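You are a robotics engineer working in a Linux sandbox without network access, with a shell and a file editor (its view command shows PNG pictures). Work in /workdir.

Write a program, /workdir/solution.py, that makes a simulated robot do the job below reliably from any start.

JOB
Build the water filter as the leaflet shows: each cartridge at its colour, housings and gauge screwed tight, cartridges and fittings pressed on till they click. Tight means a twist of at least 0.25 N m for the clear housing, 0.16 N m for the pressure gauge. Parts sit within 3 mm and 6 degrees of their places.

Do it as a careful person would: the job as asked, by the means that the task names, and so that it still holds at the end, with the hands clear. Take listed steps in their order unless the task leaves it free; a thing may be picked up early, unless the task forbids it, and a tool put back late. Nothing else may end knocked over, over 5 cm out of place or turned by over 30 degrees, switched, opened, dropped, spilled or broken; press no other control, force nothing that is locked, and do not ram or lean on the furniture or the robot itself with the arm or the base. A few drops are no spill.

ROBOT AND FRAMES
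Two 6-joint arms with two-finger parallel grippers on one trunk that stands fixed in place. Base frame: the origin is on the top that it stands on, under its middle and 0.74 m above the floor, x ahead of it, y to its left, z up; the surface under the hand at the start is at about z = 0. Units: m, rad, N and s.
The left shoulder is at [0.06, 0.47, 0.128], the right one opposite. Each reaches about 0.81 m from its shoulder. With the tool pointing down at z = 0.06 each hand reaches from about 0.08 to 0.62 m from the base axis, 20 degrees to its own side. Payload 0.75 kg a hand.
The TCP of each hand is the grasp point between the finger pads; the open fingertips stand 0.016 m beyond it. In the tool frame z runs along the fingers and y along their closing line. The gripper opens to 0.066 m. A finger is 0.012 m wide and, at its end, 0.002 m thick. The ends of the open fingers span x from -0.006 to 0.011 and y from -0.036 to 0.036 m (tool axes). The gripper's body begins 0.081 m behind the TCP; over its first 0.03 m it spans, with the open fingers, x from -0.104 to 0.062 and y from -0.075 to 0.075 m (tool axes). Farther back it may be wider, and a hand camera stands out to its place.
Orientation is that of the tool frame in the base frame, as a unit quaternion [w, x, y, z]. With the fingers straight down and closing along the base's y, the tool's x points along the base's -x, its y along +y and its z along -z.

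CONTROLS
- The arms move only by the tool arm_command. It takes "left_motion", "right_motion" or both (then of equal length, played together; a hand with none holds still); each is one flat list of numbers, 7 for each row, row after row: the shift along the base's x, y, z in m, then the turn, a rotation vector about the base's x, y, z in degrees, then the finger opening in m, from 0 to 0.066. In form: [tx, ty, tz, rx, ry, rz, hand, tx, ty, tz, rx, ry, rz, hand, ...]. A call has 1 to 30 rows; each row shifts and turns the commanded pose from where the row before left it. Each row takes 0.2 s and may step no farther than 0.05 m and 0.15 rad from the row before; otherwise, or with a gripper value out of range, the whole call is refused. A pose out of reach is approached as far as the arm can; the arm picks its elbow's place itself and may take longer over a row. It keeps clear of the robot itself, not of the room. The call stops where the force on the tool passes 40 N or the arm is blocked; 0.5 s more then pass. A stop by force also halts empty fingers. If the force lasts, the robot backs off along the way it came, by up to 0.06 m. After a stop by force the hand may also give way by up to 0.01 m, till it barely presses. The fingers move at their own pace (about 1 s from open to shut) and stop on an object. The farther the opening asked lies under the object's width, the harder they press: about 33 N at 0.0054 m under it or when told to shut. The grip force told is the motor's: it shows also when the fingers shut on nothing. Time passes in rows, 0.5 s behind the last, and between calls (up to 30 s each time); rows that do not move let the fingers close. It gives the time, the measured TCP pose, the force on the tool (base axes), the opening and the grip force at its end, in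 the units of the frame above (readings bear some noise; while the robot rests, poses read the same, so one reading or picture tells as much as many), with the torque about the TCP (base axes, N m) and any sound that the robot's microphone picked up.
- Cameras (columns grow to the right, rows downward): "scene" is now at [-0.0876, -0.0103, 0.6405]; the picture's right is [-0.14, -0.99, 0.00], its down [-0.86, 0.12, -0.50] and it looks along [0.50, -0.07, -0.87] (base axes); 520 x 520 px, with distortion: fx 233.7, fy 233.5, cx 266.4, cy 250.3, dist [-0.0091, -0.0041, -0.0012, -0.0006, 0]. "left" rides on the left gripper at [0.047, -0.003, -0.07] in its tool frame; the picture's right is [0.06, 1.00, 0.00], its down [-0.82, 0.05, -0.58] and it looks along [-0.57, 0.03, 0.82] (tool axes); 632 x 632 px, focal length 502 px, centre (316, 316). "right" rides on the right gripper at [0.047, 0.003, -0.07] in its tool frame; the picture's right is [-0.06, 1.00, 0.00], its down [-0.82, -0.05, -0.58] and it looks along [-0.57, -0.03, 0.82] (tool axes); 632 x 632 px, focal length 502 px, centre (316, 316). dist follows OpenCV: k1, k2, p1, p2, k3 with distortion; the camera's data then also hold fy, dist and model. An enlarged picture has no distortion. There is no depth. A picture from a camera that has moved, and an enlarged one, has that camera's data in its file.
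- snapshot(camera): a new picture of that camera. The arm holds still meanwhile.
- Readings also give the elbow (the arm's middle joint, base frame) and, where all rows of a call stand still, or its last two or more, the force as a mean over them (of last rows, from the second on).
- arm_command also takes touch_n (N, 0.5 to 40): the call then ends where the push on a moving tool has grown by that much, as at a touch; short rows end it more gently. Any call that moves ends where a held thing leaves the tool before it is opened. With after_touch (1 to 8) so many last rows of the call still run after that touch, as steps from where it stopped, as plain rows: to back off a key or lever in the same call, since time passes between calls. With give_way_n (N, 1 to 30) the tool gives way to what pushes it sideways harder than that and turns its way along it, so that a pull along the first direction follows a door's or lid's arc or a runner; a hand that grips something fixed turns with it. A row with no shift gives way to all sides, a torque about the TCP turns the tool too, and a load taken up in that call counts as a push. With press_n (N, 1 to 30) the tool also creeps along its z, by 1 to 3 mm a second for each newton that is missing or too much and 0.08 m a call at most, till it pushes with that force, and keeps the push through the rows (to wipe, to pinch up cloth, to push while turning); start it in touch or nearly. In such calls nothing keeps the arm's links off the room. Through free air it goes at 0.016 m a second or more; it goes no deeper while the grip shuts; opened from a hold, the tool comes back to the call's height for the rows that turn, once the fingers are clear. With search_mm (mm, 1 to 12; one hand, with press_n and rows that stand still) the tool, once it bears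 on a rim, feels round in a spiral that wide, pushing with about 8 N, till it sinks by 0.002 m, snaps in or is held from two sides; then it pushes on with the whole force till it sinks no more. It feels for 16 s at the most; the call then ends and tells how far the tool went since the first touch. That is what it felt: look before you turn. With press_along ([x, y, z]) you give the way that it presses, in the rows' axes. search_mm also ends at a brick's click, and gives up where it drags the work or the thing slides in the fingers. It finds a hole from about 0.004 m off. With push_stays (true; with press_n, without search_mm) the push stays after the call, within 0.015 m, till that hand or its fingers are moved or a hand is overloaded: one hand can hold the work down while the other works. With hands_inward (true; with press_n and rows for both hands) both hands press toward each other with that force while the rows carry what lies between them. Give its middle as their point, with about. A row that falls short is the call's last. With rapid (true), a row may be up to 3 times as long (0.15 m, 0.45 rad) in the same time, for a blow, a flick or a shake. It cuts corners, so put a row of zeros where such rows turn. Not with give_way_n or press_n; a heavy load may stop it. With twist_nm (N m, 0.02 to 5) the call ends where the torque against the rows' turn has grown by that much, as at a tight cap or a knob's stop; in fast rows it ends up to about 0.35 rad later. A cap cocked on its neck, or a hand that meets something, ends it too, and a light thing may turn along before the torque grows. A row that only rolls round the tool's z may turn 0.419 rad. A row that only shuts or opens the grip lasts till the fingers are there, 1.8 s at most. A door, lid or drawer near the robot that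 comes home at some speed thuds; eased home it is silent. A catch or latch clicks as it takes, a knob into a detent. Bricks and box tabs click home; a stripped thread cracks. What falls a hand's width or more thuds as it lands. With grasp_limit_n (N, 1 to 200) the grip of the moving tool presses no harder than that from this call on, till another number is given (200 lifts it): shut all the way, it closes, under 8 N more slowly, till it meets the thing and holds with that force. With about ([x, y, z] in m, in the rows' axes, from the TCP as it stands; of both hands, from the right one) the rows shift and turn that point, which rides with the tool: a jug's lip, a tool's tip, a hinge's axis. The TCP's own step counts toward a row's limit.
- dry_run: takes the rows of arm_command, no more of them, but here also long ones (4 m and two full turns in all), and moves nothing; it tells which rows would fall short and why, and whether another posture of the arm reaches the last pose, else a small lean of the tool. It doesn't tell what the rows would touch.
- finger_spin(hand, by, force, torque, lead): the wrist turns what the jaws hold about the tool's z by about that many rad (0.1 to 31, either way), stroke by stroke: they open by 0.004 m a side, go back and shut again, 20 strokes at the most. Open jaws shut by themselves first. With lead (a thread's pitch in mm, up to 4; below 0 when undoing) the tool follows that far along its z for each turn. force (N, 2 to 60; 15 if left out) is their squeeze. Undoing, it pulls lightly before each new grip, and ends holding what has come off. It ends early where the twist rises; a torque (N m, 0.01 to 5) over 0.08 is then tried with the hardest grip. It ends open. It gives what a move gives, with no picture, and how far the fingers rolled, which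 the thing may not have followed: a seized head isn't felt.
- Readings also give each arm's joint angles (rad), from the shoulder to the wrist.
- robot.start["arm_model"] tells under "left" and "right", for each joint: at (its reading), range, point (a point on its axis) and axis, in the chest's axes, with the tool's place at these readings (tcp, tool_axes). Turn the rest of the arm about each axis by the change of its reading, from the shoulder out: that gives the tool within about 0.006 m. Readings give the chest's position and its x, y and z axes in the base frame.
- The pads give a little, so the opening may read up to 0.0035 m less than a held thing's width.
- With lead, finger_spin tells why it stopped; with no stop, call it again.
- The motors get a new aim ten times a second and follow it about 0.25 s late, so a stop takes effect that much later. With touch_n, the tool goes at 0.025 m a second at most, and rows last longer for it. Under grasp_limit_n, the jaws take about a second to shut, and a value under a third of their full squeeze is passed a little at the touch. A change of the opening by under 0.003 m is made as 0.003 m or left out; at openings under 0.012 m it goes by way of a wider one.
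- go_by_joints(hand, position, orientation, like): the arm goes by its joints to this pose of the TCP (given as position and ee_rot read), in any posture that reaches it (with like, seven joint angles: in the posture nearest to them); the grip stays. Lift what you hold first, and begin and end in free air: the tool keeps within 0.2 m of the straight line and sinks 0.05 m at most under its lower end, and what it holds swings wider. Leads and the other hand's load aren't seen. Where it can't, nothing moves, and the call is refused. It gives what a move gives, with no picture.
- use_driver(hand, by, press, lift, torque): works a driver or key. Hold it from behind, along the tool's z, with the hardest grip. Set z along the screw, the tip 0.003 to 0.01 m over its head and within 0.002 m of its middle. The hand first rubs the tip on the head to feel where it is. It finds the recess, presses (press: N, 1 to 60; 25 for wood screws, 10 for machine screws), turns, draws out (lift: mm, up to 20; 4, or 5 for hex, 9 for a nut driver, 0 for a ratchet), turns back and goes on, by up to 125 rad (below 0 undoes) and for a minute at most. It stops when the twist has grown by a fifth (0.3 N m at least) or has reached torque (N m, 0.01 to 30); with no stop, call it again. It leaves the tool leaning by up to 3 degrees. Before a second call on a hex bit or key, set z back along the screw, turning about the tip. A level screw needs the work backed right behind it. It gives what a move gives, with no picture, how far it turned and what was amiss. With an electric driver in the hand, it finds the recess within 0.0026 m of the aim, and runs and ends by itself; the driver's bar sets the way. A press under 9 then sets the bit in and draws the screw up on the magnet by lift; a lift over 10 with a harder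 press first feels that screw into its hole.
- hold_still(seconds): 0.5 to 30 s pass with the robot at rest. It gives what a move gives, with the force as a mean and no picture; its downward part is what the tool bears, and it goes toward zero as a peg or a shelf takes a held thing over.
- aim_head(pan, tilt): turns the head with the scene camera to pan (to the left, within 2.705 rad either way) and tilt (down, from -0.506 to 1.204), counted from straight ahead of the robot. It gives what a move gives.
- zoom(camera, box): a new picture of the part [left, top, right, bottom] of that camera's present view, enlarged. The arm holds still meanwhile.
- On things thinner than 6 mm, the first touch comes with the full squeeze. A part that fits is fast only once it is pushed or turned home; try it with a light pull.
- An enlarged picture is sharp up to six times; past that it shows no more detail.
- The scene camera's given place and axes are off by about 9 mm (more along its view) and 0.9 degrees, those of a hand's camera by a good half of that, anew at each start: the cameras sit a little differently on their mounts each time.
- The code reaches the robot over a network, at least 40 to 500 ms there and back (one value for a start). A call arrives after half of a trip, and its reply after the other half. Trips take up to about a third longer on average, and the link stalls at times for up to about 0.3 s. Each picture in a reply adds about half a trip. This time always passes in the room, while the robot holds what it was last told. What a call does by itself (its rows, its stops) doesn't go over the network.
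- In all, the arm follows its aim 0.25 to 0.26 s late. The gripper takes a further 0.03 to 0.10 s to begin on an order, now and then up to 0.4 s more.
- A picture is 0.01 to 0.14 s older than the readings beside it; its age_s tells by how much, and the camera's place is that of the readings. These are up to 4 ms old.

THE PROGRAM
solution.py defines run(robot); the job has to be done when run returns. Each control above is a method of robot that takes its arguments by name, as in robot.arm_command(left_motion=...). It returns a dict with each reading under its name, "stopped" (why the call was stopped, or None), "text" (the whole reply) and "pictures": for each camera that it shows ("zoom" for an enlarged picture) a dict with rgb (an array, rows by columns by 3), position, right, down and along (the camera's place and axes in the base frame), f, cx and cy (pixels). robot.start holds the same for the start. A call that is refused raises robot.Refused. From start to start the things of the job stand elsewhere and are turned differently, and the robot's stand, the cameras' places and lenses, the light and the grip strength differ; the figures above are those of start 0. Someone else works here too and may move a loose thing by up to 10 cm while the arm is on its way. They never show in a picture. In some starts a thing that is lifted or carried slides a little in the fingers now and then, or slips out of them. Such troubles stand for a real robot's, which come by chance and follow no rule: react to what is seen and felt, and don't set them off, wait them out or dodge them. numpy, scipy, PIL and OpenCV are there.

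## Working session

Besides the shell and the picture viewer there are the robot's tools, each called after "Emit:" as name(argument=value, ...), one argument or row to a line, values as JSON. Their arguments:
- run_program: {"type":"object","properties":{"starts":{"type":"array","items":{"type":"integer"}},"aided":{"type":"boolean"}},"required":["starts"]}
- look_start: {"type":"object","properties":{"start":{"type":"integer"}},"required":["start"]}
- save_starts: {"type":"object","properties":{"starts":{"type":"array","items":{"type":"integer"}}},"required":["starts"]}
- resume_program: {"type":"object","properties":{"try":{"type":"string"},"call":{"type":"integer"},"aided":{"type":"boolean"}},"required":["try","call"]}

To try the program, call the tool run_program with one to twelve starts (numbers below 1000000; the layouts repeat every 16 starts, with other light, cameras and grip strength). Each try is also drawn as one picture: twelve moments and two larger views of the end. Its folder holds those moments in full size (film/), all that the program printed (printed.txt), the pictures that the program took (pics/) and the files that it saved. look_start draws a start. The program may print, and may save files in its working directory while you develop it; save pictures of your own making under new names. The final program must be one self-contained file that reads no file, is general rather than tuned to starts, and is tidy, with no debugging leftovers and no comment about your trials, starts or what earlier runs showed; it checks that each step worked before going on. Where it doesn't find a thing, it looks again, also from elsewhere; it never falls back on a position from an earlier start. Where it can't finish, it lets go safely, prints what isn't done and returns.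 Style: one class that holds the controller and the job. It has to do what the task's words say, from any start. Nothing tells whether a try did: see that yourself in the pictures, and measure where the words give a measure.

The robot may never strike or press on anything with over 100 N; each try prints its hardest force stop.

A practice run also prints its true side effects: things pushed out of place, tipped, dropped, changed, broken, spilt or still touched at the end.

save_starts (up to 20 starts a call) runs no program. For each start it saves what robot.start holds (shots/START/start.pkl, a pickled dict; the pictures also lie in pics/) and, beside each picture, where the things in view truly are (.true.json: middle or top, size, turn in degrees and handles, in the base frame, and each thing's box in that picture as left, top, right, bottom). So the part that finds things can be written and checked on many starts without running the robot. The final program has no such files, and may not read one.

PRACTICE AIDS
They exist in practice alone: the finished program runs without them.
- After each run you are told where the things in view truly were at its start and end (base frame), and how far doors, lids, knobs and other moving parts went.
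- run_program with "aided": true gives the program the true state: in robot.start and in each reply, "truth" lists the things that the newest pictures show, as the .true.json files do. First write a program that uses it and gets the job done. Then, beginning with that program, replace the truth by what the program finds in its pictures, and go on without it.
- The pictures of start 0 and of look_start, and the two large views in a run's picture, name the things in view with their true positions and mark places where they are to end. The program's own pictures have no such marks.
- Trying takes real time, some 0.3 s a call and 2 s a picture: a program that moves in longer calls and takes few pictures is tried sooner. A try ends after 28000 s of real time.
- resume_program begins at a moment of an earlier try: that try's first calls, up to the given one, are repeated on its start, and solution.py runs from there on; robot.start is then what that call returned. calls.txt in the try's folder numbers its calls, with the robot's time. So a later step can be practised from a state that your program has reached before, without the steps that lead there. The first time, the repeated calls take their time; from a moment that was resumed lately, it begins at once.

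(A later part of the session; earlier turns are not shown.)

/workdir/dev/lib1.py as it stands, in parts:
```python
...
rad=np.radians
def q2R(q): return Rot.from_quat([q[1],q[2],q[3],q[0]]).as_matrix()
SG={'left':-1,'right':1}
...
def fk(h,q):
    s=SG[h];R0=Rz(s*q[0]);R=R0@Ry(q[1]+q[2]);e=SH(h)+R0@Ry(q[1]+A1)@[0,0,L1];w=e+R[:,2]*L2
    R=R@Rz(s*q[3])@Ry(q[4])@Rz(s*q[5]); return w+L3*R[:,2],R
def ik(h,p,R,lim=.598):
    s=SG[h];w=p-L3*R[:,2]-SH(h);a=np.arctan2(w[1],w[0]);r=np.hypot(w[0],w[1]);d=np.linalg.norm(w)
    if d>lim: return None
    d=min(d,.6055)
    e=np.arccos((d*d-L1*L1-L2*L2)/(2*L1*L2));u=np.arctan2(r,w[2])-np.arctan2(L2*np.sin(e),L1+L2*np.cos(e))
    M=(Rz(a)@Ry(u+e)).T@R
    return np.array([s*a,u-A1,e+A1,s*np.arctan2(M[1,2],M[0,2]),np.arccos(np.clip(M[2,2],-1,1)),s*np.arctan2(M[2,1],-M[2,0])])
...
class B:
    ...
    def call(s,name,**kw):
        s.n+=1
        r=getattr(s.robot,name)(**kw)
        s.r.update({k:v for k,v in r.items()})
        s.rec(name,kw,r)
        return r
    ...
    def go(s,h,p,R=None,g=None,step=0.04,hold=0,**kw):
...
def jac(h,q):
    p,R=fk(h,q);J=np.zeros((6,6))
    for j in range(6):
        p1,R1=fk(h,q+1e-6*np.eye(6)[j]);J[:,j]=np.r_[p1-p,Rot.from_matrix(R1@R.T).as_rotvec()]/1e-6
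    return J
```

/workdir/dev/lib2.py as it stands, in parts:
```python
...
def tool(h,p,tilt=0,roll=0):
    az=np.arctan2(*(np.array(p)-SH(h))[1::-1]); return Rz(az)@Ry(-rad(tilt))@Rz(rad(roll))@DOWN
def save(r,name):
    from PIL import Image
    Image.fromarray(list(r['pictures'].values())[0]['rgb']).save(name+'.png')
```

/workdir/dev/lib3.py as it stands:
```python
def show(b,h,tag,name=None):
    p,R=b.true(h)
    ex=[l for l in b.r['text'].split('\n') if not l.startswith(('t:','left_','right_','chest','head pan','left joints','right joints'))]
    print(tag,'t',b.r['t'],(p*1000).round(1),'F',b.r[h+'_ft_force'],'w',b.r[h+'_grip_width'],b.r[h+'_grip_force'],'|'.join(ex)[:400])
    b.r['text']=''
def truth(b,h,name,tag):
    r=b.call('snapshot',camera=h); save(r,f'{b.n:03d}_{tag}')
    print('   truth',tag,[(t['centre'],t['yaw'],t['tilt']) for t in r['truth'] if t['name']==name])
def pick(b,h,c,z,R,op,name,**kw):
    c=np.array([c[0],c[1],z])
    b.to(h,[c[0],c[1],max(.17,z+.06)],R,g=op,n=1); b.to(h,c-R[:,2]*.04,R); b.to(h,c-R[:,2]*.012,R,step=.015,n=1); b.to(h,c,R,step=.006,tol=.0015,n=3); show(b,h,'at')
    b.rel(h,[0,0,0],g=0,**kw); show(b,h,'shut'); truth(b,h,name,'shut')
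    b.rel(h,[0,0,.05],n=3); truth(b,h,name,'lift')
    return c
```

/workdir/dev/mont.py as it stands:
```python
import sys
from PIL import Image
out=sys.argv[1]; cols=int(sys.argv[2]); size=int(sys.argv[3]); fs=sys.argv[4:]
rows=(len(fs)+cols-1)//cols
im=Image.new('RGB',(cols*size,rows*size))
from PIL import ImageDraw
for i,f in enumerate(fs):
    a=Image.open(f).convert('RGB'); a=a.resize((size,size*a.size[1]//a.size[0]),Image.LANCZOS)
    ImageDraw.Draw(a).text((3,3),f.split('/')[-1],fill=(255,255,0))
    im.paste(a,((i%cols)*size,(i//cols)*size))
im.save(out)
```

Emit:
resume_program(
  try="008_start4",
  call=107,
  aided=true,
)

```text
start 4: the program ran to its end; ended at 314 s after 59 calls; force stops 1, the hardest at 57 N; side effects: none; picture: runs/009_start4/film.png
truly, at the start (base frame, m): red seal ring middle [0.54, -0.013, 0.015], turned -93.0 degrees; red seal ring middle [0.536, -0.084, 0.015], turned -93.0 degrees; red seal ring middle [0.531, -0.156, 0.015], turned -93.0 degrees; white cartridge middle [0.331, 0.273, 0.044], turned -148.0 degrees; clear housing middle [0.207, -0.241, 0.064], turned -25.0 degrees; black cartridge middle [0.256, 0.207, 0.044], turned -44.0 degrees; clear housing middle [0.26, -0.343, 0.064], turned -61.0 degrees; green cartridge middle [0.445, 0.196, 0.044], turned 124.0 degrees; clear housing middle [0.498, -0.248, 0.064], turned -87.0 degrees; inlet elbow middle [0.207, 0.397, 0.018], turned -48.0 degrees; blue knob middle [0.425, -0.465, 0.014], turned -32.0 degrees; swan neck spout middle [0.393, -0.311, 0.07], turned 117.0 degrees; yellow month wheel middle [0.185, 0.296, 0.007], turned -155.0 degrees; pressure gauge middle [0.479, 0.384, 0.017], turned -106.0 degrees; filter base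 middle [0.365, -0.05, 0.035], turned -90.0 degrees; ring rest middle [0.536, -0.084, 0.006], turned -93.0 degrees
truly, at the end (base frame, m): red seal ring middle [0.536, -0.021, 0.015], turned -94.0 degrees; red seal ring middle [0.525, -0.091, 0.015], turned -96.0 degrees; red seal ring middle [0.385, -0.128, 0.05], turned -95.0 degrees; white cartridge middle [0.331, 0.273, 0.044], turned -148.0 degrees; clear housing middle [0.207, -0.241, 0.064], turned -25.0 degrees; black cartridge middle [0.256, 0.207, 0.044], turned -44.0 degrees; clear housing middle [0.26, -0.343, 0.064], turned -61.0 degrees; green cartridge middle [0.445, 0.196, 0.044], turned 124.0 degrees; clear housing middle [0.498, -0.248, 0.064], turned -87.0 degrees; inlet elbow middle [0.4, 0.116, 0.051], turned -91.0 degrees; blue knob middle [0.327, -0.202, 0.047], turned 12.0 degrees; swan neck spout middle [0.393, -0.311, 0.07], turned 117.0 degrees; yellow month wheel middle [0.319, -0.05, 0.04], turned -164.0 degrees; pressure gauge middle [0.327, 0.102, 0.05], turned -147.0 degrees; filter base middle [0.365, -0.05, 0.035], turned -90.0 degrees; ring rest middle [0.53, -0.093, 0.006], turned -94.0 degrees
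 m and 0.017 rad)']
at t 268.3 [ 531.4 -156.7   21.2] F [2.6, 2.6, 0.6] w 0.066 0.0 
shut t 270.6 [ 530.5 -157.9   21.2] F [-4.9, -3.5, 0.4] w 0.0385 3.6 
   truth shut [([0.54, -0.012, 0.015], -94.0, 0), ([0.535, -0.084, 0.015], -94.0, 0), ([0.53, -0.156, 0.015], -94.0, 0)]
   truth lift [([0.535, -0.015, 0.022], -92.0, 11), ([0.532, -0.086, 0.036], -92.0, 11), ([0.529, -0.157, 0.052], -94.0, 8)]
over t 280.4 [ 385.7 -133.    66.9] F [-3.0, -3.6, -1.6] w 0.056 3.6 
   truth over [([0.535, -0.019, 0.015], -91.0, 0), ([0.534, -0.088, 0.015], -91.0, 0), ([0.385, -0.131, 0.06], -96.0, 8)]
down t 283.4 [ 386.7 -129.9   49.4] F [-1.0, 0.0, 2.0] w 0.0558 0.9 
   truth down [([0.535, -0.019, 0.015], -91.0, 0), ([0.534, -0.088, 0.015], -91.0, 0), ([0.386, -0.128, 0.054], -94.0, 28)]
open t 284.9 [ 386.5 -130.1   47.1] F [1.0, 0.4, 0.4] w 0.066 0.0 
   truth end [([0.535, -0.019, 0.015], -91.0, 0), ([0.534, -0.088, 0.015], -91.0, 0), ([0.385, -0.128, 0.05], -96.0, 30)]
STOPPED None ['right hand out of reach, approached as far as the arm can: row 7 (row 7: the arm is stretched; short by 0.007 m and 0.035 rad)']
at t 294.5 [535.3 -83.8  24.5] F [-1.1, -0.1, 3.1] w 0.066 0.1 
shut t 296.8 [535.3 -82.1  25. ] F [-1.4, -1.1, 3.5] w 0.0568 4.2 
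   truth shut [([0.536, -0.021, 0.015], -93.0, 0), ([0.53, -0.087, 0.015], -97.0, 0), ([0.385, -0.128, 0.05], -96.0, 30)]
   truth lift [([0.536, -0.021, 0.015], -94.0, 0), ([0.525, -0.091, 0.015], -96.0, 0), ([0.385, -0.128, 0.05], -96.0, 30)]
STOPPED stopped in row 3 (right hand): the force on the tool passed its limit at 57 N (the readings are from after the stop); the commanded pose is now the measured one []
over t 306.6 [385.2 -50.3  83.5] F [0.5, 1.3, 2.9] w 0.0 9.5 stops so far: 1, the hardest at 57 N|stopped in row 3 (right hand): the force on the tool passed its limit at 57 N (the readings are from after the stop); the commanded pose is now the measured one
   truth over [([0.536, -0.021, 0.015], -94.0, 0), ([0.525, -0.091, 0.015], -96.0, 0), ([0.385, -0.128, 0.05], -96.0, 30)]
down t 309.7 [385.6 -50.3  84.1] F [-12.1, -16.3, 26.8] w 0.0 9.2 stops so far: 1, the hardest at 57 N
   truth down [([0.536, -0.021, 0.015], -94.0, 0), ([0.525, -0.091, 0.015], -96.0, 0), ([0.385, -0.128, 0.05], -95.0, 30)]
open t 312.6 [384.4 -50.6  83.8] F [-2.2, -1.5, 0.5] w 0.0655 0.1 stops so far: 1, the hardest at 57 N
   truth end [([0.536, -0.021, 0.015], -94.0, 0), ([0.525, -0.091, 0.015], -96.0, 0), ([0.385, -0.128, 0.05], -95.0, 30)]
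```

```bash
cd /workdir; R=runs/009_start4; head -12 $R/printed.txt | cut -c1-300; python3 dev/mont.py dev/a.png 4 450 $R/0*.png
```

```text
over t 251.1 [399.  109.   85.4] F [1.9, -2.9, 0.9] w 0.004 0.0 
press t 254.7 [399.8 109.7  82.2] F [-5.8, 5.4, 22.6] w 0.004 0.1 heard: snap
   truth press [([0.4, 0.116, 0.051], -91.0, 1)]
   truth end [([0.4, 0.116, 0.051], -91.0, 0)]
STOPPED None ['right hand out of reach, approached as far as the arm can: row 6 (row 6: the arm is stretched; short by 0.005 m and 0.017 rad)']
at t 268.3 [ 531.4 -156.7   21.2] F [2.6, 2.6, 0.6] w 0.066 0.0 
shut t 270.6 [ 530.5 -157.9   21.2] F [-4.9, -3.5, 0.4] w 0.0385 3.6 
   truth shut [([0.54, -0.012, 0.015], -94.0, 0), ([0.535, -0.084, 0.015], -94.0, 0), ([0.53, -0.156, 0.015], -94.0, 0)]
   truth lift [([0.535, -0.015, 0.022], -92.0, 11), ([0.532, -0.086, 0.036], -92.0, 11), ([0.529, -0.157, 0.052], -94.0, 8)]
over t 280.4 [ 385.7 -133.    66.9] F [-3.0, -3.6, -1.6] w 0.056 3.6 
   truth over [([0.535, -0.019, 0.015], -91.0, 0), ([0.534, -0.088, 0.015], -91.0, 0), ([0.385, -0.131, 0.06], -96.0, 8)]
down t 283.4 [ 386.7 -129.9   49.4] F [-1.0, 0.0, 2.0] w 0.0558 0.9 
```

View /workdir/dev/a.png

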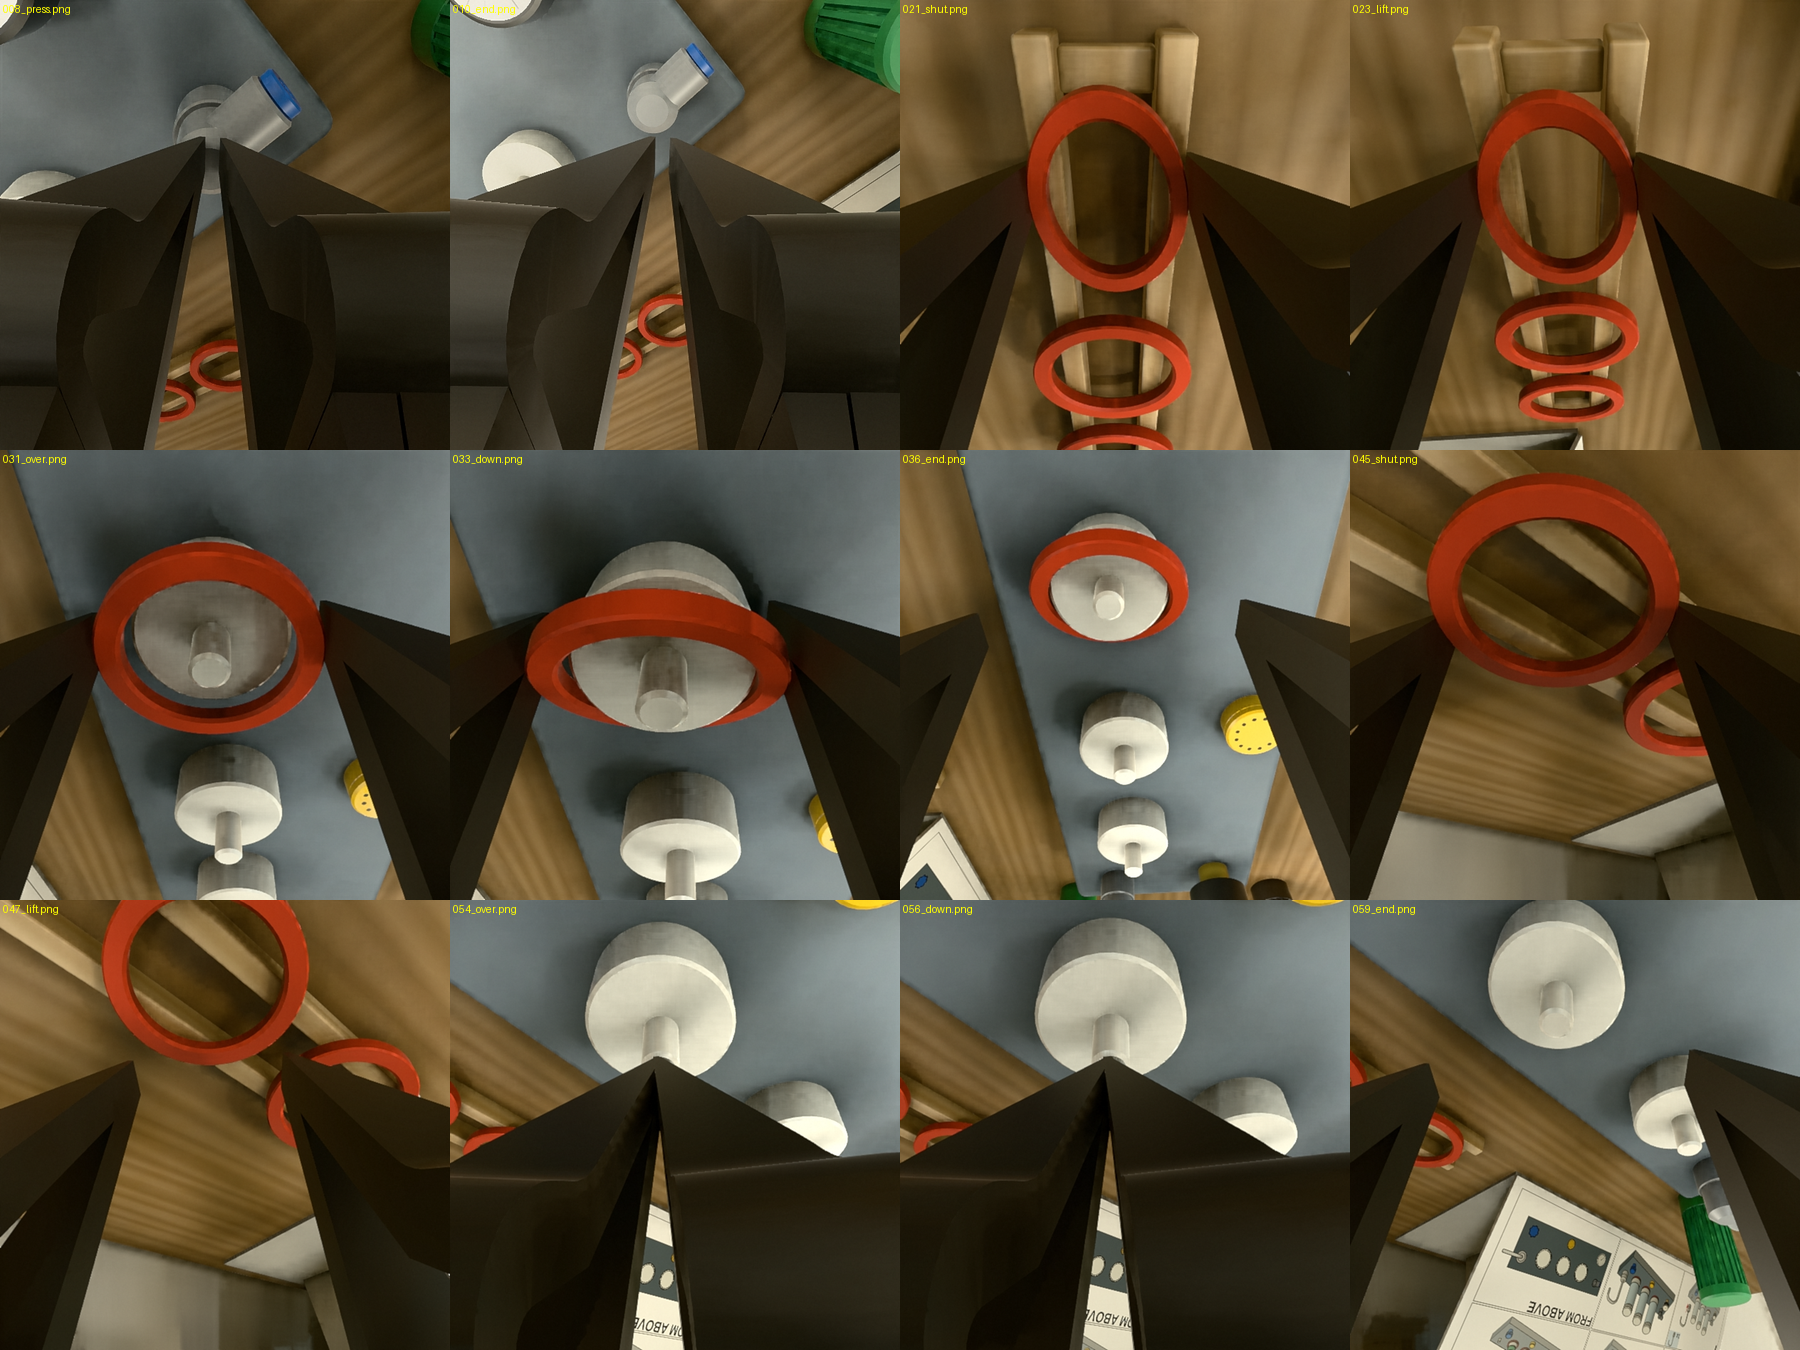

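```bash
cd /workdir; R=runs/009_start4; python3 -c "
from PIL import Image
a=Image.open('$R/036_end.png').crop((160,70,440,290)).resize((980,770),Image.LANCZOS)
b=Image.open('$R/031_over.png').crop((110,100,480,420)).resize((890,770),Image.LANCZOS)
c=Image.new('RGB',(1870,770));c.paste(a,(0,0));c.paste(b,(980,0));c.save('dev/a.png')"; ls shots/4 shots/4/pics; grep -l leaflet -r runs/00[2-4]* | head; ls runs/002_start1 runs/003_start4 runs/004_start4
```

```text
shots/4:
pics
start.pkl

shots/4/pics:
000_left.json
000_left.png
000_left.true.json
000_right.json
000_right.png
000_right.true.json
000_scene.json
000_scene.png
000_scene.true.json
runs/002_start1:
pics

runs/003_start4:
film
film.png
pics
printed.txt
solution.py

runs/004_start4:
calls.txt
film
film.png
pics
printed.txt
scene.png
solution.py
z0.png
z1.png
z2.png
z3.png
z4.png
z5.png
z6.png
z7.png
```

View /workdir/dev/a.png

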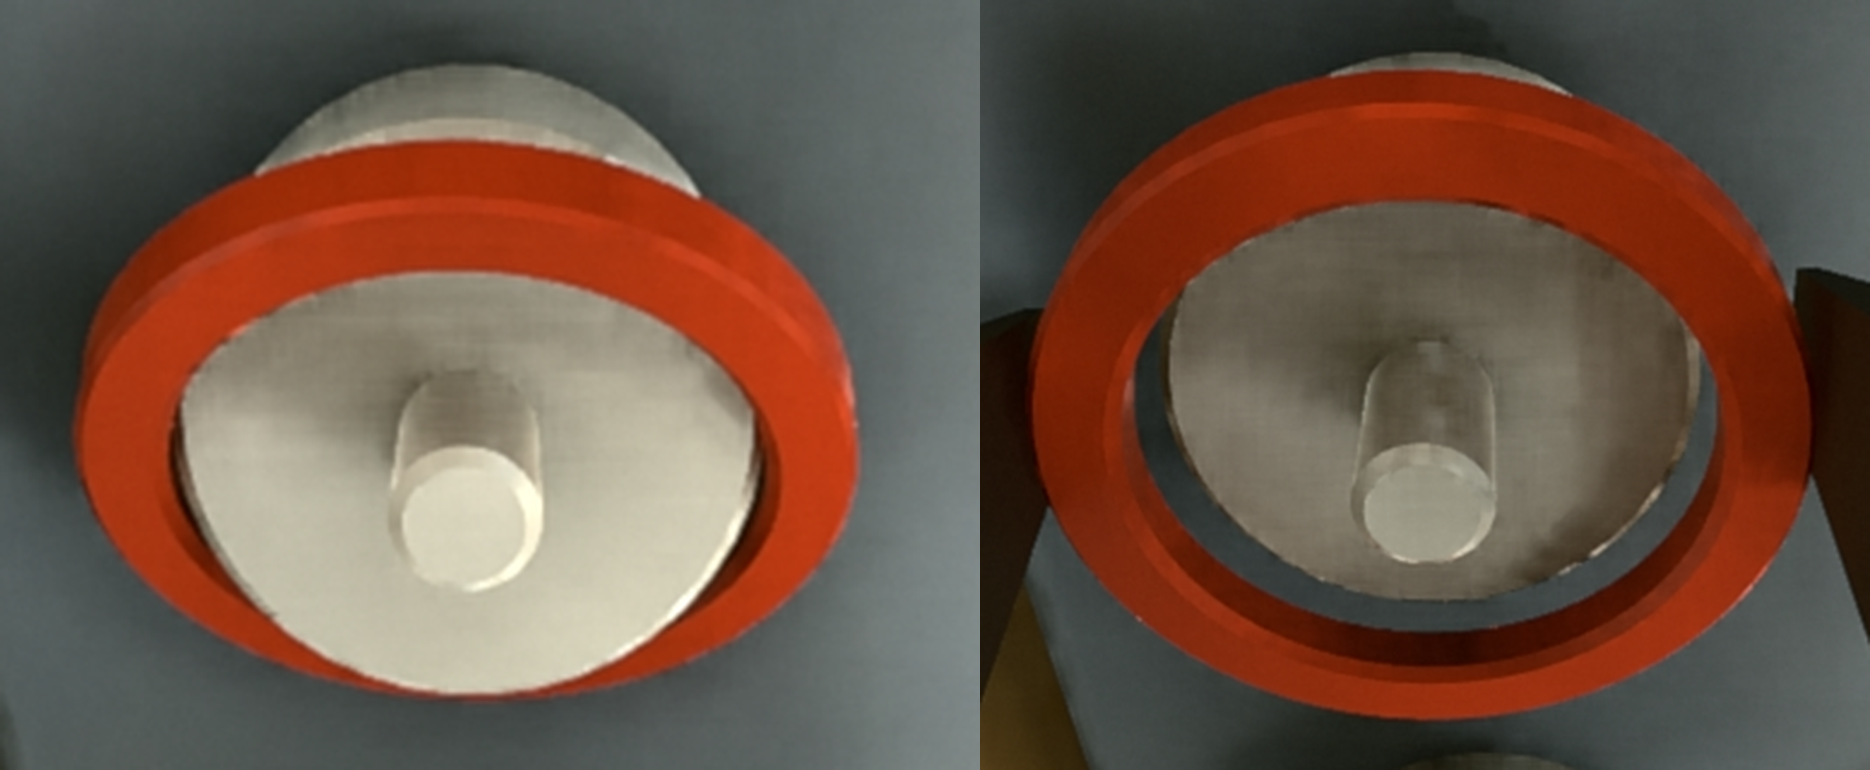

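```bash
cd /workdir
cat > dev/test.py <<'EOF'
def run(robot):
    b=B(robot)
    print(repr(robot.start['right_position']),repr(robot.start['right_joint angles']),robot.start['pictures']['right']['position'],robot.start['pictures']['right']['right'])
    def both(qs,n=1,hold=0):
        kw={}
        for h in qs:
            p0,R0=b.cmd[h]; p,R=fk(h,qs[h]); b.cmd[h]=(p,R)
            kw[h+'_motion']=[float(x) for x in (list((p-p0)/n)+list(np.degrees(Rot.from_matrix(R@R0.T).as_rotvec())/n)+[.066])*n+([0]*6+[.066])*hold]
        return b.call('arm_command',**kw)
    for p,tilt in [((.35,.2,.2),0),((.42,.1,.19),25)]:
        Q={}
        for h in('left','right'):
            P=np.array(p)*[1,-SG[h],1]+[0,-.06*SG[h],0]; R=tool(h,P,tilt,0); b.go(h,P,R); Q[h]=ik(h,P,R)
        for d in [1]*6+[-1]*12+[1]*10:
            Q={h:Q[h]+rad(.25)*d*np.array([1,1,1,2,2,2]) for h in Q}; both(Q)
        b.call('hold_still',seconds=3)
        for d in [-6,6,-6,6,-3,3]:
            Q={h:Q[h]+rad(.5)*d*np.array([.7,.7,.7,1,1,1]) for h in Q}; both(Q,n=1 if abs(d)<6 else 2); both(Q)
    b.save()
EOF
cat dev/lib1.py dev/lib2.py dev/lib3.py dev/test.py > solution.py
```

```text
(no output)
```

Emit:
run_program(
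  starts=[4,9,2],
  aided=true,
)

```text
start 4: the program ran to its end; ended at 84 s after 86 calls; force stops 0; side effects: none; picture: runs/010_start4/film.png
truly, at the start (base frame, m): red seal ring middle [0.54, -0.013, 0.015], turned -93.0 degrees; red seal ring middle [0.536, -0.084, 0.015], turned -93.0 degrees; red seal ring middle [0.531, -0.156, 0.015], turned -93.0 degrees; white cartridge middle [0.331, 0.273, 0.044], turned -148.0 degrees; clear housing middle [0.207, -0.241, 0.064], turned -25.0 degrees; black cartridge middle [0.256, 0.207, 0.044], turned -44.0 degrees; clear housing middle [0.26, -0.343, 0.064], turned -61.0 degrees; green cartridge middle [0.445, 0.196, 0.044], turned 124.0 degrees; clear housing middle [0.498, -0.248, 0.064], turned -87.0 degrees; inlet elbow middle [0.207, 0.397, 0.018], turned -48.0 degrees; blue knob middle [0.425, -0.465, 0.014], turned -32.0 degrees; swan neck spout middle [0.393, -0.311, 0.07], turned 117.0 degrees; yellow month wheel middle [0.185, 0.296, 0.007], turned -155.0 degrees; pressure gauge middle [0.479, 0.384, 0.017], turned -106.0 degrees; filter base middle [0.365, -0.05, 0.035], turned -90.0 degrees; ring rest middle [0.536, -0.084, 0.006], turned -93.0 degrees
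truly, at the end (base frame, m): red seal ring middle [0.54, -0.013, 0.015], turned -93.0 degrees; red seal ring middle [0.536, -0.084, 0.015], turned -93.0 degrees; red seal ring middle [0.531, -0.156, 0.015], turned -93.0 degrees; white cartridge middle [0.331, 0.273, 0.044], turned -148.0 degrees; clear housing middle [0.207, -0.241, 0.064], turned -25.0 degrees; black cartridge middle [0.256, 0.207, 0.044], turned -44.0 degrees; clear housing middle [0.26, -0.343, 0.064], turned -61.0 degrees; green cartridge middle [0.445, 0.196, 0.044], turned 124.0 degrees; clear housing middle [0.498, -0.248, 0.064], turned -87.0 degrees; inlet elbow middle [0.207, 0.397, 0.018], turned -48.0 degrees; blue knob middle [0.425, -0.465, 0.014], turned -32.0 degrees; swan neck spout middle [0.393, -0.311, 0.07], turned 117.0 degrees; yellow month wheel middle [0.185, 0.296, 0.007], turned -155.0 degrees; pressure gauge middle [0.479, 0.384, 0.017], turned -106.0 degrees; filter base middle [0.365, -0.05, 0.035], turned -90.0 degrees; ring rest middle [0.536, -0.084, 0.006], turned -93.0 degrees
[0.3458, -0.0697, 0.2218] [0.951, 0.525, 0.0, 0.833, 0.0, 1.801, 0.946] [ 0.2992 -0.0666  0.2923] [ 0.0567  0.9983 -0.0133]

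start 9: the program ran to its end; ended at 81 s after 86 calls; force stops 0; side effects: none; picture: runs/010_start9/film.png
truly, at the start (base frame, m): red seal ring middle [0.486, 0.029, 0.015], turned -89.0 degrees; red seal ring middle [0.487, -0.043, 0.015], turned -89.0 degrees; red seal ring middle [0.488, -0.115, 0.015], turned -89.0 degrees; white cartridge middle [0.342, 0.193, 0.044], turned 75.0 degrees; clear housing middle [0.114, -0.312, 0.064], turned 28.0 degrees; black cartridge middle [0.121, 0.038, 0.044], turned 140.0 degrees; clear housing middle [0.235, -0.257, 0.064], turned 157.0 degrees; green cartridge middle [0.415, 0.29, 0.044], turned 49.0 degrees; clear housing middle [0.397, -0.314, 0.064], turned 159.0 degrees; inlet elbow middle [0.176, 0.322, 0.018], turned 107.0 degrees; blue knob middle [0.221, -0.052, 0.014], turned 113.0 degrees; swan neck spout middle [0.632, -0.164, 0.07], turned -23.0 degrees; yellow month wheel middle [0.245, 0.048, 0.007], turned -1.0 degrees; pressure gauge middle [0.344, 0.331, 0.017], turned 131.0 degrees; filter base middle [0.365, -0.05, 0.035], turned -90.0 degrees; ring rest middle [0.487, -0.043, 0.006], turned -89.0 degrees
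truly, at the end (base frame, m): red seal ring middle [0.486, 0.029, 0.015], turned -89.0 degrees; red seal ring middle [0.487, -0.043, 0.015], turned -89.0 degrees; red seal ring middle [0.488, -0.115, 0.015], turned -89.0 degrees; white cartridge middle [0.342, 0.193, 0.044], turned 75.0 degrees; clear housing middle [0.114, -0.312, 0.064], turned 28.0 degrees; black cartridge middle [0.121, 0.038, 0.044], turned 140.0 degrees; clear housing middle [0.235, -0.257, 0.064], turned 157.0 degrees; green cartridge middle [0.415, 0.29, 0.044], turned 49.0 degrees; clear housing middle [0.397, -0.314, 0.064], turned 159.0 degrees; inlet elbow middle [0.176, 0.322, 0.018], turned 107.0 degrees; blue knob middle [0.221, -0.052, 0.014], turned 113.0 degrees; swan neck spout middle [0.632, -0.164, 0.07], turned -23.0 degrees; yellow month wheel middle [0.245, 0.048, 0.007], turned -1.0 degrees; pressure gauge middle [0.344, 0.331, 0.017], turned 131.0 degrees; filter base middle [0.365, -0.05, 0.035], turned -90.0 degrees; ring rest middle [0.487, -0.043, 0.006], turned -89.0 degrees
[0.3367, -0.1059, 0.2225] [0.922, 0.363, 0.0, 1.091, 0.0, 1.703, 0.916] [ 0.2902 -0.1026  0.2932] [ 0.0546  0.9985 -0.0137]

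start 2: the program ran to its end; ended at 86 s after 86 calls; force stops 0; side effects: none; picture: runs/010_start2/film.png
truly, at the start (base frame, m): red seal ring middle [0.449, -0.014, 0.015], turned -78.0 degrees; red seal ring middle [0.464, -0.084, 0.015], turned -78.0 degrees; red seal ring middle [0.479, -0.155, 0.015], turned -78.0 degrees; white cartridge middle [0.213, 0.296, 0.044], turned 139.0 degrees; clear housing middle [0.116, -0.274, 0.064], turned 18.0 degrees; black cartridge middle [0.095, 0.18, 0.044], turned -46.0 degrees; clear housing middle [0.295, -0.295, 0.064], turned -19.0 degrees; green cartridge middle [0.31, 0.26, 0.044], turned -154.0 degrees; clear housing middle [0.438, -0.252, 0.064], turned 136.0 degrees; inlet elbow middle [0.394, 0.263, 0.018], turned 179.0 degrees; blue knob middle [0.375, -0.394, 0.014], turned 100.0 degrees; swan neck spout middle [0.085, -0.098, 0.07], turned 148.0 degrees; yellow month wheel middle [0.132, 0.044, 0.007], turned 42.0 degrees; pressure gauge middle [0.422, 0.429, 0.017], turned -165.0 degrees; filter base middle [0.315, 0.0, 0.035], turned -90.0 degrees; ring rest middle [0.464, -0.084, 0.006], turned -78.0 degrees
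truly, at the end (base frame, m): red seal ring middle [0.449, -0.014, 0.015], turned -78.0 degrees; red seal ring middle [0.464, -0.084, 0.015], turned -78.0 degrees; red seal ring middle [0.479, -0.155, 0.015], turned -78.0 degrees; white cartridge middle [0.213, 0.296, 0.044], turned 139.0 degrees; clear housing middle [0.116, -0.274, 0.064], turned 18.0 degrees; black cartridge middle [0.095, 0.18, 0.044], turned -46.0 degrees; clear housing middle [0.295, -0.295, 0.064], turned -19.0 degrees; green cartridge middle [0.31, 0.26, 0.044], turned -154.0 degrees; clear housing middle [0.438, -0.252, 0.064], turned 136.0 degrees; inlet elbow middle [0.394, 0.263, 0.018], turned 179.0 degrees; blue knob middle [0.375, -0.394, 0.014], turned 100.0 degrees; swan neck spout middle [0.085, -0.098, 0.07], turned 148.0 degrees; yellow month wheel middle [0.132, 0.044, 0.007], turned 42.0 degrees; pressure gauge middle [0.422, 0.429, 0.017], turned -165.0 degrees; ring rest middle [0.464, -0.084, 0.006], turned -78.0 degrees; filter base middle [0.315, 0.0, 0.035], turned -90.0 degrees
[0.3407, -0.0914, 0.2225] [0.932, 0.426, 0.0, 0.993, 0.002, 1.74, 0.929] [ 0.2941 -0.0882  0.2932] [ 0.0556  0.9984 -0.0138]
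```

```bash
cd /workdir; ls runs
```

```text
002_start1
003_start4
004_start4
005_start4
006_start14
006_start4
007_start4
008_start4
009_start4
010_start2
010_start4
010_start9
```

```bash
cd /workdir; cat > dev/hyst.py <<'EOF'
import sys; sys.path.insert(0,'dev')
from lib1 import *
def qbest(h,d):
    q=np.array(d[h+'_joint angles'])[[0,1,3,4,5,6]];p,R=fk(h,q);J=jac(h,q)
    e=np.r_[np.array(d[h+'_position'])-p,Rot.from_matrix(q2R(d[h+'_ee_rot'])@R.T).as_rotvec()]
    W=np.r_[[1/3e-5]*3,[1/6e-4]*3]
    return q+np.linalg.lstsq(np.vstack([J*W[:,None],np.eye(6)/3e-4]),np.r_[e*W,np.zeros(6)],rcond=None)[0],e
for run in sys.argv[1:]:
  log=pickle.load(open(run+'/log.pkl','rb'))
  for n,name,kw,d in log[:46]:
    h='right'
    q,e=qbest(h,d); qc=ik(h,*d['cmd'][h],1)
    print(n,d['t'],np.degrees(qc).round(2),np.degrees(qc-q).round(2),(e[:3]*1000).round(1),d[h+'_ft_force'])
EOF
python3 dev/hyst.py runs/010_start4
```

```text
0 0.0 [ 54.48  30.05  47.66  -0.   103.27  54.25] [-0.    0.03 -0.05  0.    0.05  0.03] [-0.  -0.2  0.6] [-0.5, -0.9, 0.0]
1 1.6 [ 54.48  30.05  47.66  -0.   103.27  54.25] [ 0.02 -0.    0.1  -0.02 -0.28  0.04] [-0.9  0.  -0.1] [-3.1, -4.0, -2.2]
2 3.2 [35.91 -0.11 95.55  0.   84.56 -0.  ] [ 0.51 -0.94  1.22 -0.82 -1.19  0.38] [-0.3 -0.2  0.5] [3.8, 2.8, 1.5]
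3 4.1 [36.16  0.14 95.8   0.5  85.06  0.5 ] [ 0.79 -0.64  1.1  -1.   -0.94  0.99] [ 0.1 -0.2  0.2] [2.9, 1.3, 1.0]
4 4.9 [36.41  0.39 96.05  1.   85.56  1.  ] [ 0.8  -0.32  0.97 -0.8  -0.76  0.8 ] [-0.5 -0.  -0.6] [2.4, 2.8, 0.7]
5 5.8 [36.66  0.64 96.3   1.5  86.06  1.5 ] [ 0.86 -0.08  0.87 -0.8  -0.71  1.09] [ 0.  -0.  -0.4] [2.5, 1.2, 0.8]
6 6.6 [36.91  0.89 96.55  2.   86.56  2.  ] [ 0.74  0.2   0.9  -0.79 -0.75  0.67] [ 0.2 -0.3 -0.1] [-0.3, -0.3, 0.6]
7 7.5 [37.16  1.14 96.8   2.5  87.06  2.5 ] [ 0.66  0.37  1.15 -0.61 -0.68  0.37] [-0.3 -0.1  0.1] [0.7, 0.3, 0.1]
8 8.3 [37.41  1.39 97.05  3.   87.56  3.  ] [ 0.78  0.49  0.93 -0.63 -0.57  0.7 ] [-0.4 -0.  -0. ] [-0.6, 0.5, 0.3]
9 9.1 [37.16  1.14 96.8   2.5  87.06  2.5 ] [ 0.51  0.25  0.65 -1.13 -1.09  0.19] [-0.6 -0.  -0.1] [0.2, 0.1, 0.3]
10 9.9 [36.91  0.89 96.55  2.   86.56  2.  ] [ 0.52 -0.05  0.43 -1.22 -1.46  0.38] [-0.3 -0.  -0.3] [-0.5, 0.2, -0.6]
11 10.8 [36.66  0.64 96.3   1.5  86.06  1.5 ] [ 0.32 -0.26  0.19 -1.08 -1.26  0.51] [-0.2  0.   0. ] [-0.1, 0.0, -0.6]
12 11.7 [36.41  0.39 96.05  1.   85.56  1.  ] [ 0.69 -0.5   0.12 -1.32 -1.26  0.5 ] [-0.3  0.1  0.1] [-0.1, -0.3, -1.4]
13 12.5 [36.16  0.14 95.8   0.5  85.06  0.5 ] [ 0.53 -0.62 -0.02 -1.3  -1.25  0.65] [-0.5  0.2  0.2] [0.0, 1.1, -1.2]
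14 13.4 [35.91 -0.11 95.55 -0.   84.56 -0.  ] [ 0.44 -0.58 -0.04 -1.3  -1.27  0.27] [-0.3 -0.8 -0.1] [1.5, 1.8, -1.2]
15 14.4 [35.66 -0.36 95.3  -0.5  84.06 -0.5 ] [ 0.47 -0.51 -0.15 -1.3  -1.19  0.57] [-0.4 -0.2 -0.1] [0.5, 0.0, -1.6]
16 15.3 [35.41 -0.61 95.05 -1.   83.56 -1.  ] [ 0.68 -0.6  -0.01 -1.37 -1.38  0.99] [-0.1 -0.6 -0.3] [0.3, -0.5, -2.2]
17 16.1 [35.16 -0.86 94.8  -1.5  83.06 -1.5 ] [ 0.52 -0.52 -0.04 -1.45 -1.38  0.61] [ 0.2 -0.8  0.3] [0.5, 0.1, -1.5]
18 17.0 [34.91 -1.11 94.55 -2.   82.56 -2.  ] [ 0.55 -0.47 -0.16 -1.43 -1.06  0.8 ] [-0.1 -0.3  0.5] [1.0, 1.1, -1.6]
19 17.9 [34.66 -1.36 94.3  -2.5  82.06 -2.5 ] [ 0.62 -0.59 -0.05 -1.57 -1.29  0.6 ] [-0.7  0.2  0.3] [0.4, 0.5, -0.5]
20 18.7 [34.41 -1.61 94.05 -3.   81.56 -3.  ] [ 0.61 -0.56 -0.   -1.41 -1.17  0.9 ] [-0.4 -0.3  0.3] [0.3, -0.3, -1.8]
21 19.5 [34.66 -1.36 94.3  -2.5  82.06 -2.5 ] [ 0.79 -0.27  0.26 -0.88 -0.73  0.82] [ 0.2 -0.4 -0.1] [0.2, -0.9, -1.8]
22 20.4 [34.91 -1.11 94.55 -2.   82.56 -2.  ] [ 0.92 -0.01  0.55 -1.11 -0.62  1.2 ] [-0.   0.2  0.2] [0.6, -1.0, 0.3]
23 21.2 [35.16 -0.86 94.8  -1.5  83.06 -1.5 ] [ 0.96  0.22  0.69 -1.11 -0.74  1.02] [-0.  -0.  -0.2] [1.8, 1.2, 1.1]
24 22.1 [35.41 -0.61 95.05 -1.   83.56 -1.  ] [ 0.75  0.48  0.89 -0.81 -0.88  1.11] [-0.2 -0.7 -0.4] [-0.6, -0.3, 0.6]
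25 22.9 [35.66 -0.36 95.3  -0.5  84.06 -0.5 ] [ 0.75  0.52  0.95 -0.71 -0.83  0.8 ] [-0.2  0.1 -0.5] [0.5, -0.2, 0.3]
26 23.7 [35.91 -0.11 95.55 -0.   84.56 -0.  ] [ 0.66  0.51  0.94 -0.61 -0.65  0.96] [-0.6  0.4  0.2] [-0.3, -0.7, 0.6]
27 24.6 [36.16  0.14 95.8   0.5  85.06  0.5 ] [ 0.66  0.6   0.87 -0.68 -0.72  0.68] [-0.4 -0.5  0.2] [0.3, 0.6, 1.6]
28 25.4 [36.41  0.39 96.05  1.   85.56  1.  ] [ 0.7   0.62  0.81 -0.61 -0.65  0.48] [-0.4 -0.1  0.3] [0.7, 0.1, 0.8]
29 26.5 [36.66  0.64 96.3   1.5  86.06  1.5 ] [ 0.75  0.37  0.97 -0.77 -0.94  0.79] [-0.2 -0.3 -0.1] [0.0, -0.4, 0.9]
30 27.4 [36.91  0.89 96.55  2.   86.56  2.  ] [ 0.96  0.54  0.9  -0.84 -0.79  0.79] [-0.4  0.   0.3] [-0.7, 0.1, 1.5]
31 31.0 [36.91  0.89 96.55  2.   86.56  2.  ] [ 0.99  0.5   0.82 -0.88 -0.83  0.79] [ 0.1 -0.6 -0.2] [0.7, -0.9, 0.3]
32 32.2 [34.81 -1.21 94.45 -1.   83.56 -1.  ] [ 0.64 -0.35 -0.6  -1.25 -0.7   0.6 ] [-0.2 -0.6  0.2] [1.1, 0.6, -1.3]
33 33.0 [34.81 -1.21 94.45 -1.   83.56 -1.  ] [ 0.61 -0.31 -0.58 -1.18 -0.66  0.6 ] [-0.1 -0.1 -0.3] [1.2, 0.9, -0.6]
34 34.0 [36.91  0.89 96.55  2.   86.56  2.  ] [ 0.75  0.81  0.67 -0.81 -0.47  0.9 ] [-0.3 -0.6 -0.2] [-0.1, 1.1, 1.0]
35 34.9 [36.91  0.89 96.55  2.   86.56  2.  ] [ 0.72  0.81  0.51 -0.91 -0.42  0.9 ] [-0.  -0.2  0.2] [0.8, -0.5, 1.4]
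36 35.9 [34.81 -1.21 94.45 -1.   83.56 -1.  ] [ 0.59 -0.92  0.31 -1.19 -1.38  0.78] [-0.4 -0.1 -0.3] [-0.4, 0.6, -2.3]
37 36.7 [34.81 -1.21 94.45 -1.   83.56 -1.  ] [ 0.61 -0.87  0.34 -1.18 -1.27  0.88] [-0.3 -0.2  0.2] [0.3, 0.1, -0.9]
38 37.8 [36.91  0.89 96.55  2.   86.56  2.  ] [ 0.79  0.67  1.28 -0.94 -1.09  0.79] [-0.5 -0.1  0.3] [1.3, 0.2, 0.2]
39 38.6 [36.91  0.89 96.55  2.   86.56  2.  ] [ 0.8   0.65  1.11 -1.01 -1.08  0.77] [-0.5 -0.1  0.1] [0.2, -0.2, 0.3]
40 39.4 [35.86 -0.16 95.5   0.5  85.06  0.5 ] [ 0.48 -0.42  0.64 -1.27 -1.87  0.39] [-0.1 -0.3  0. ] [0.1, 0.0, -1.4]
41 40.3 [35.86 -0.16 95.5   0.5  85.06  0.5 ] [ 0.44 -0.38  0.65 -1.23 -1.67  0.38] [-0.4 -0.1  0.3] [-0.3, 1.2, -1.6]
42 41.1 [36.91  0.89 96.55  2.   86.56  2.  ] [ 0.83  0.6   1.36 -0.8  -1.2   0.89] [-0.3 -0.4 -0.4] [0.3, 1.0, 1.1]
43 42.0 [36.91  0.89 96.55  2.   86.56  2.  ] [ 0.82  0.59  1.23 -0.84 -1.28  0.89] [-0.5 -0.3  0.5] [0.0, -0.2, 1.0]
44 43.5 [36.91  0.89 96.55  2.   86.56  2.  ] [ 0.79  0.57  1.2  -0.83 -1.29  0.79] [-0.7 -0.3  0.2] [0.1, 0.0, 0.8]
45 45.1 [40.73  6.69 92.51  0.   55.8  -0.  ] [ 1.18  0.64 -0.42 -2.   -1.14  1.7 ] [-0.2 -0.5 -0.3] [-3.0, -2.2, -0.8]
```

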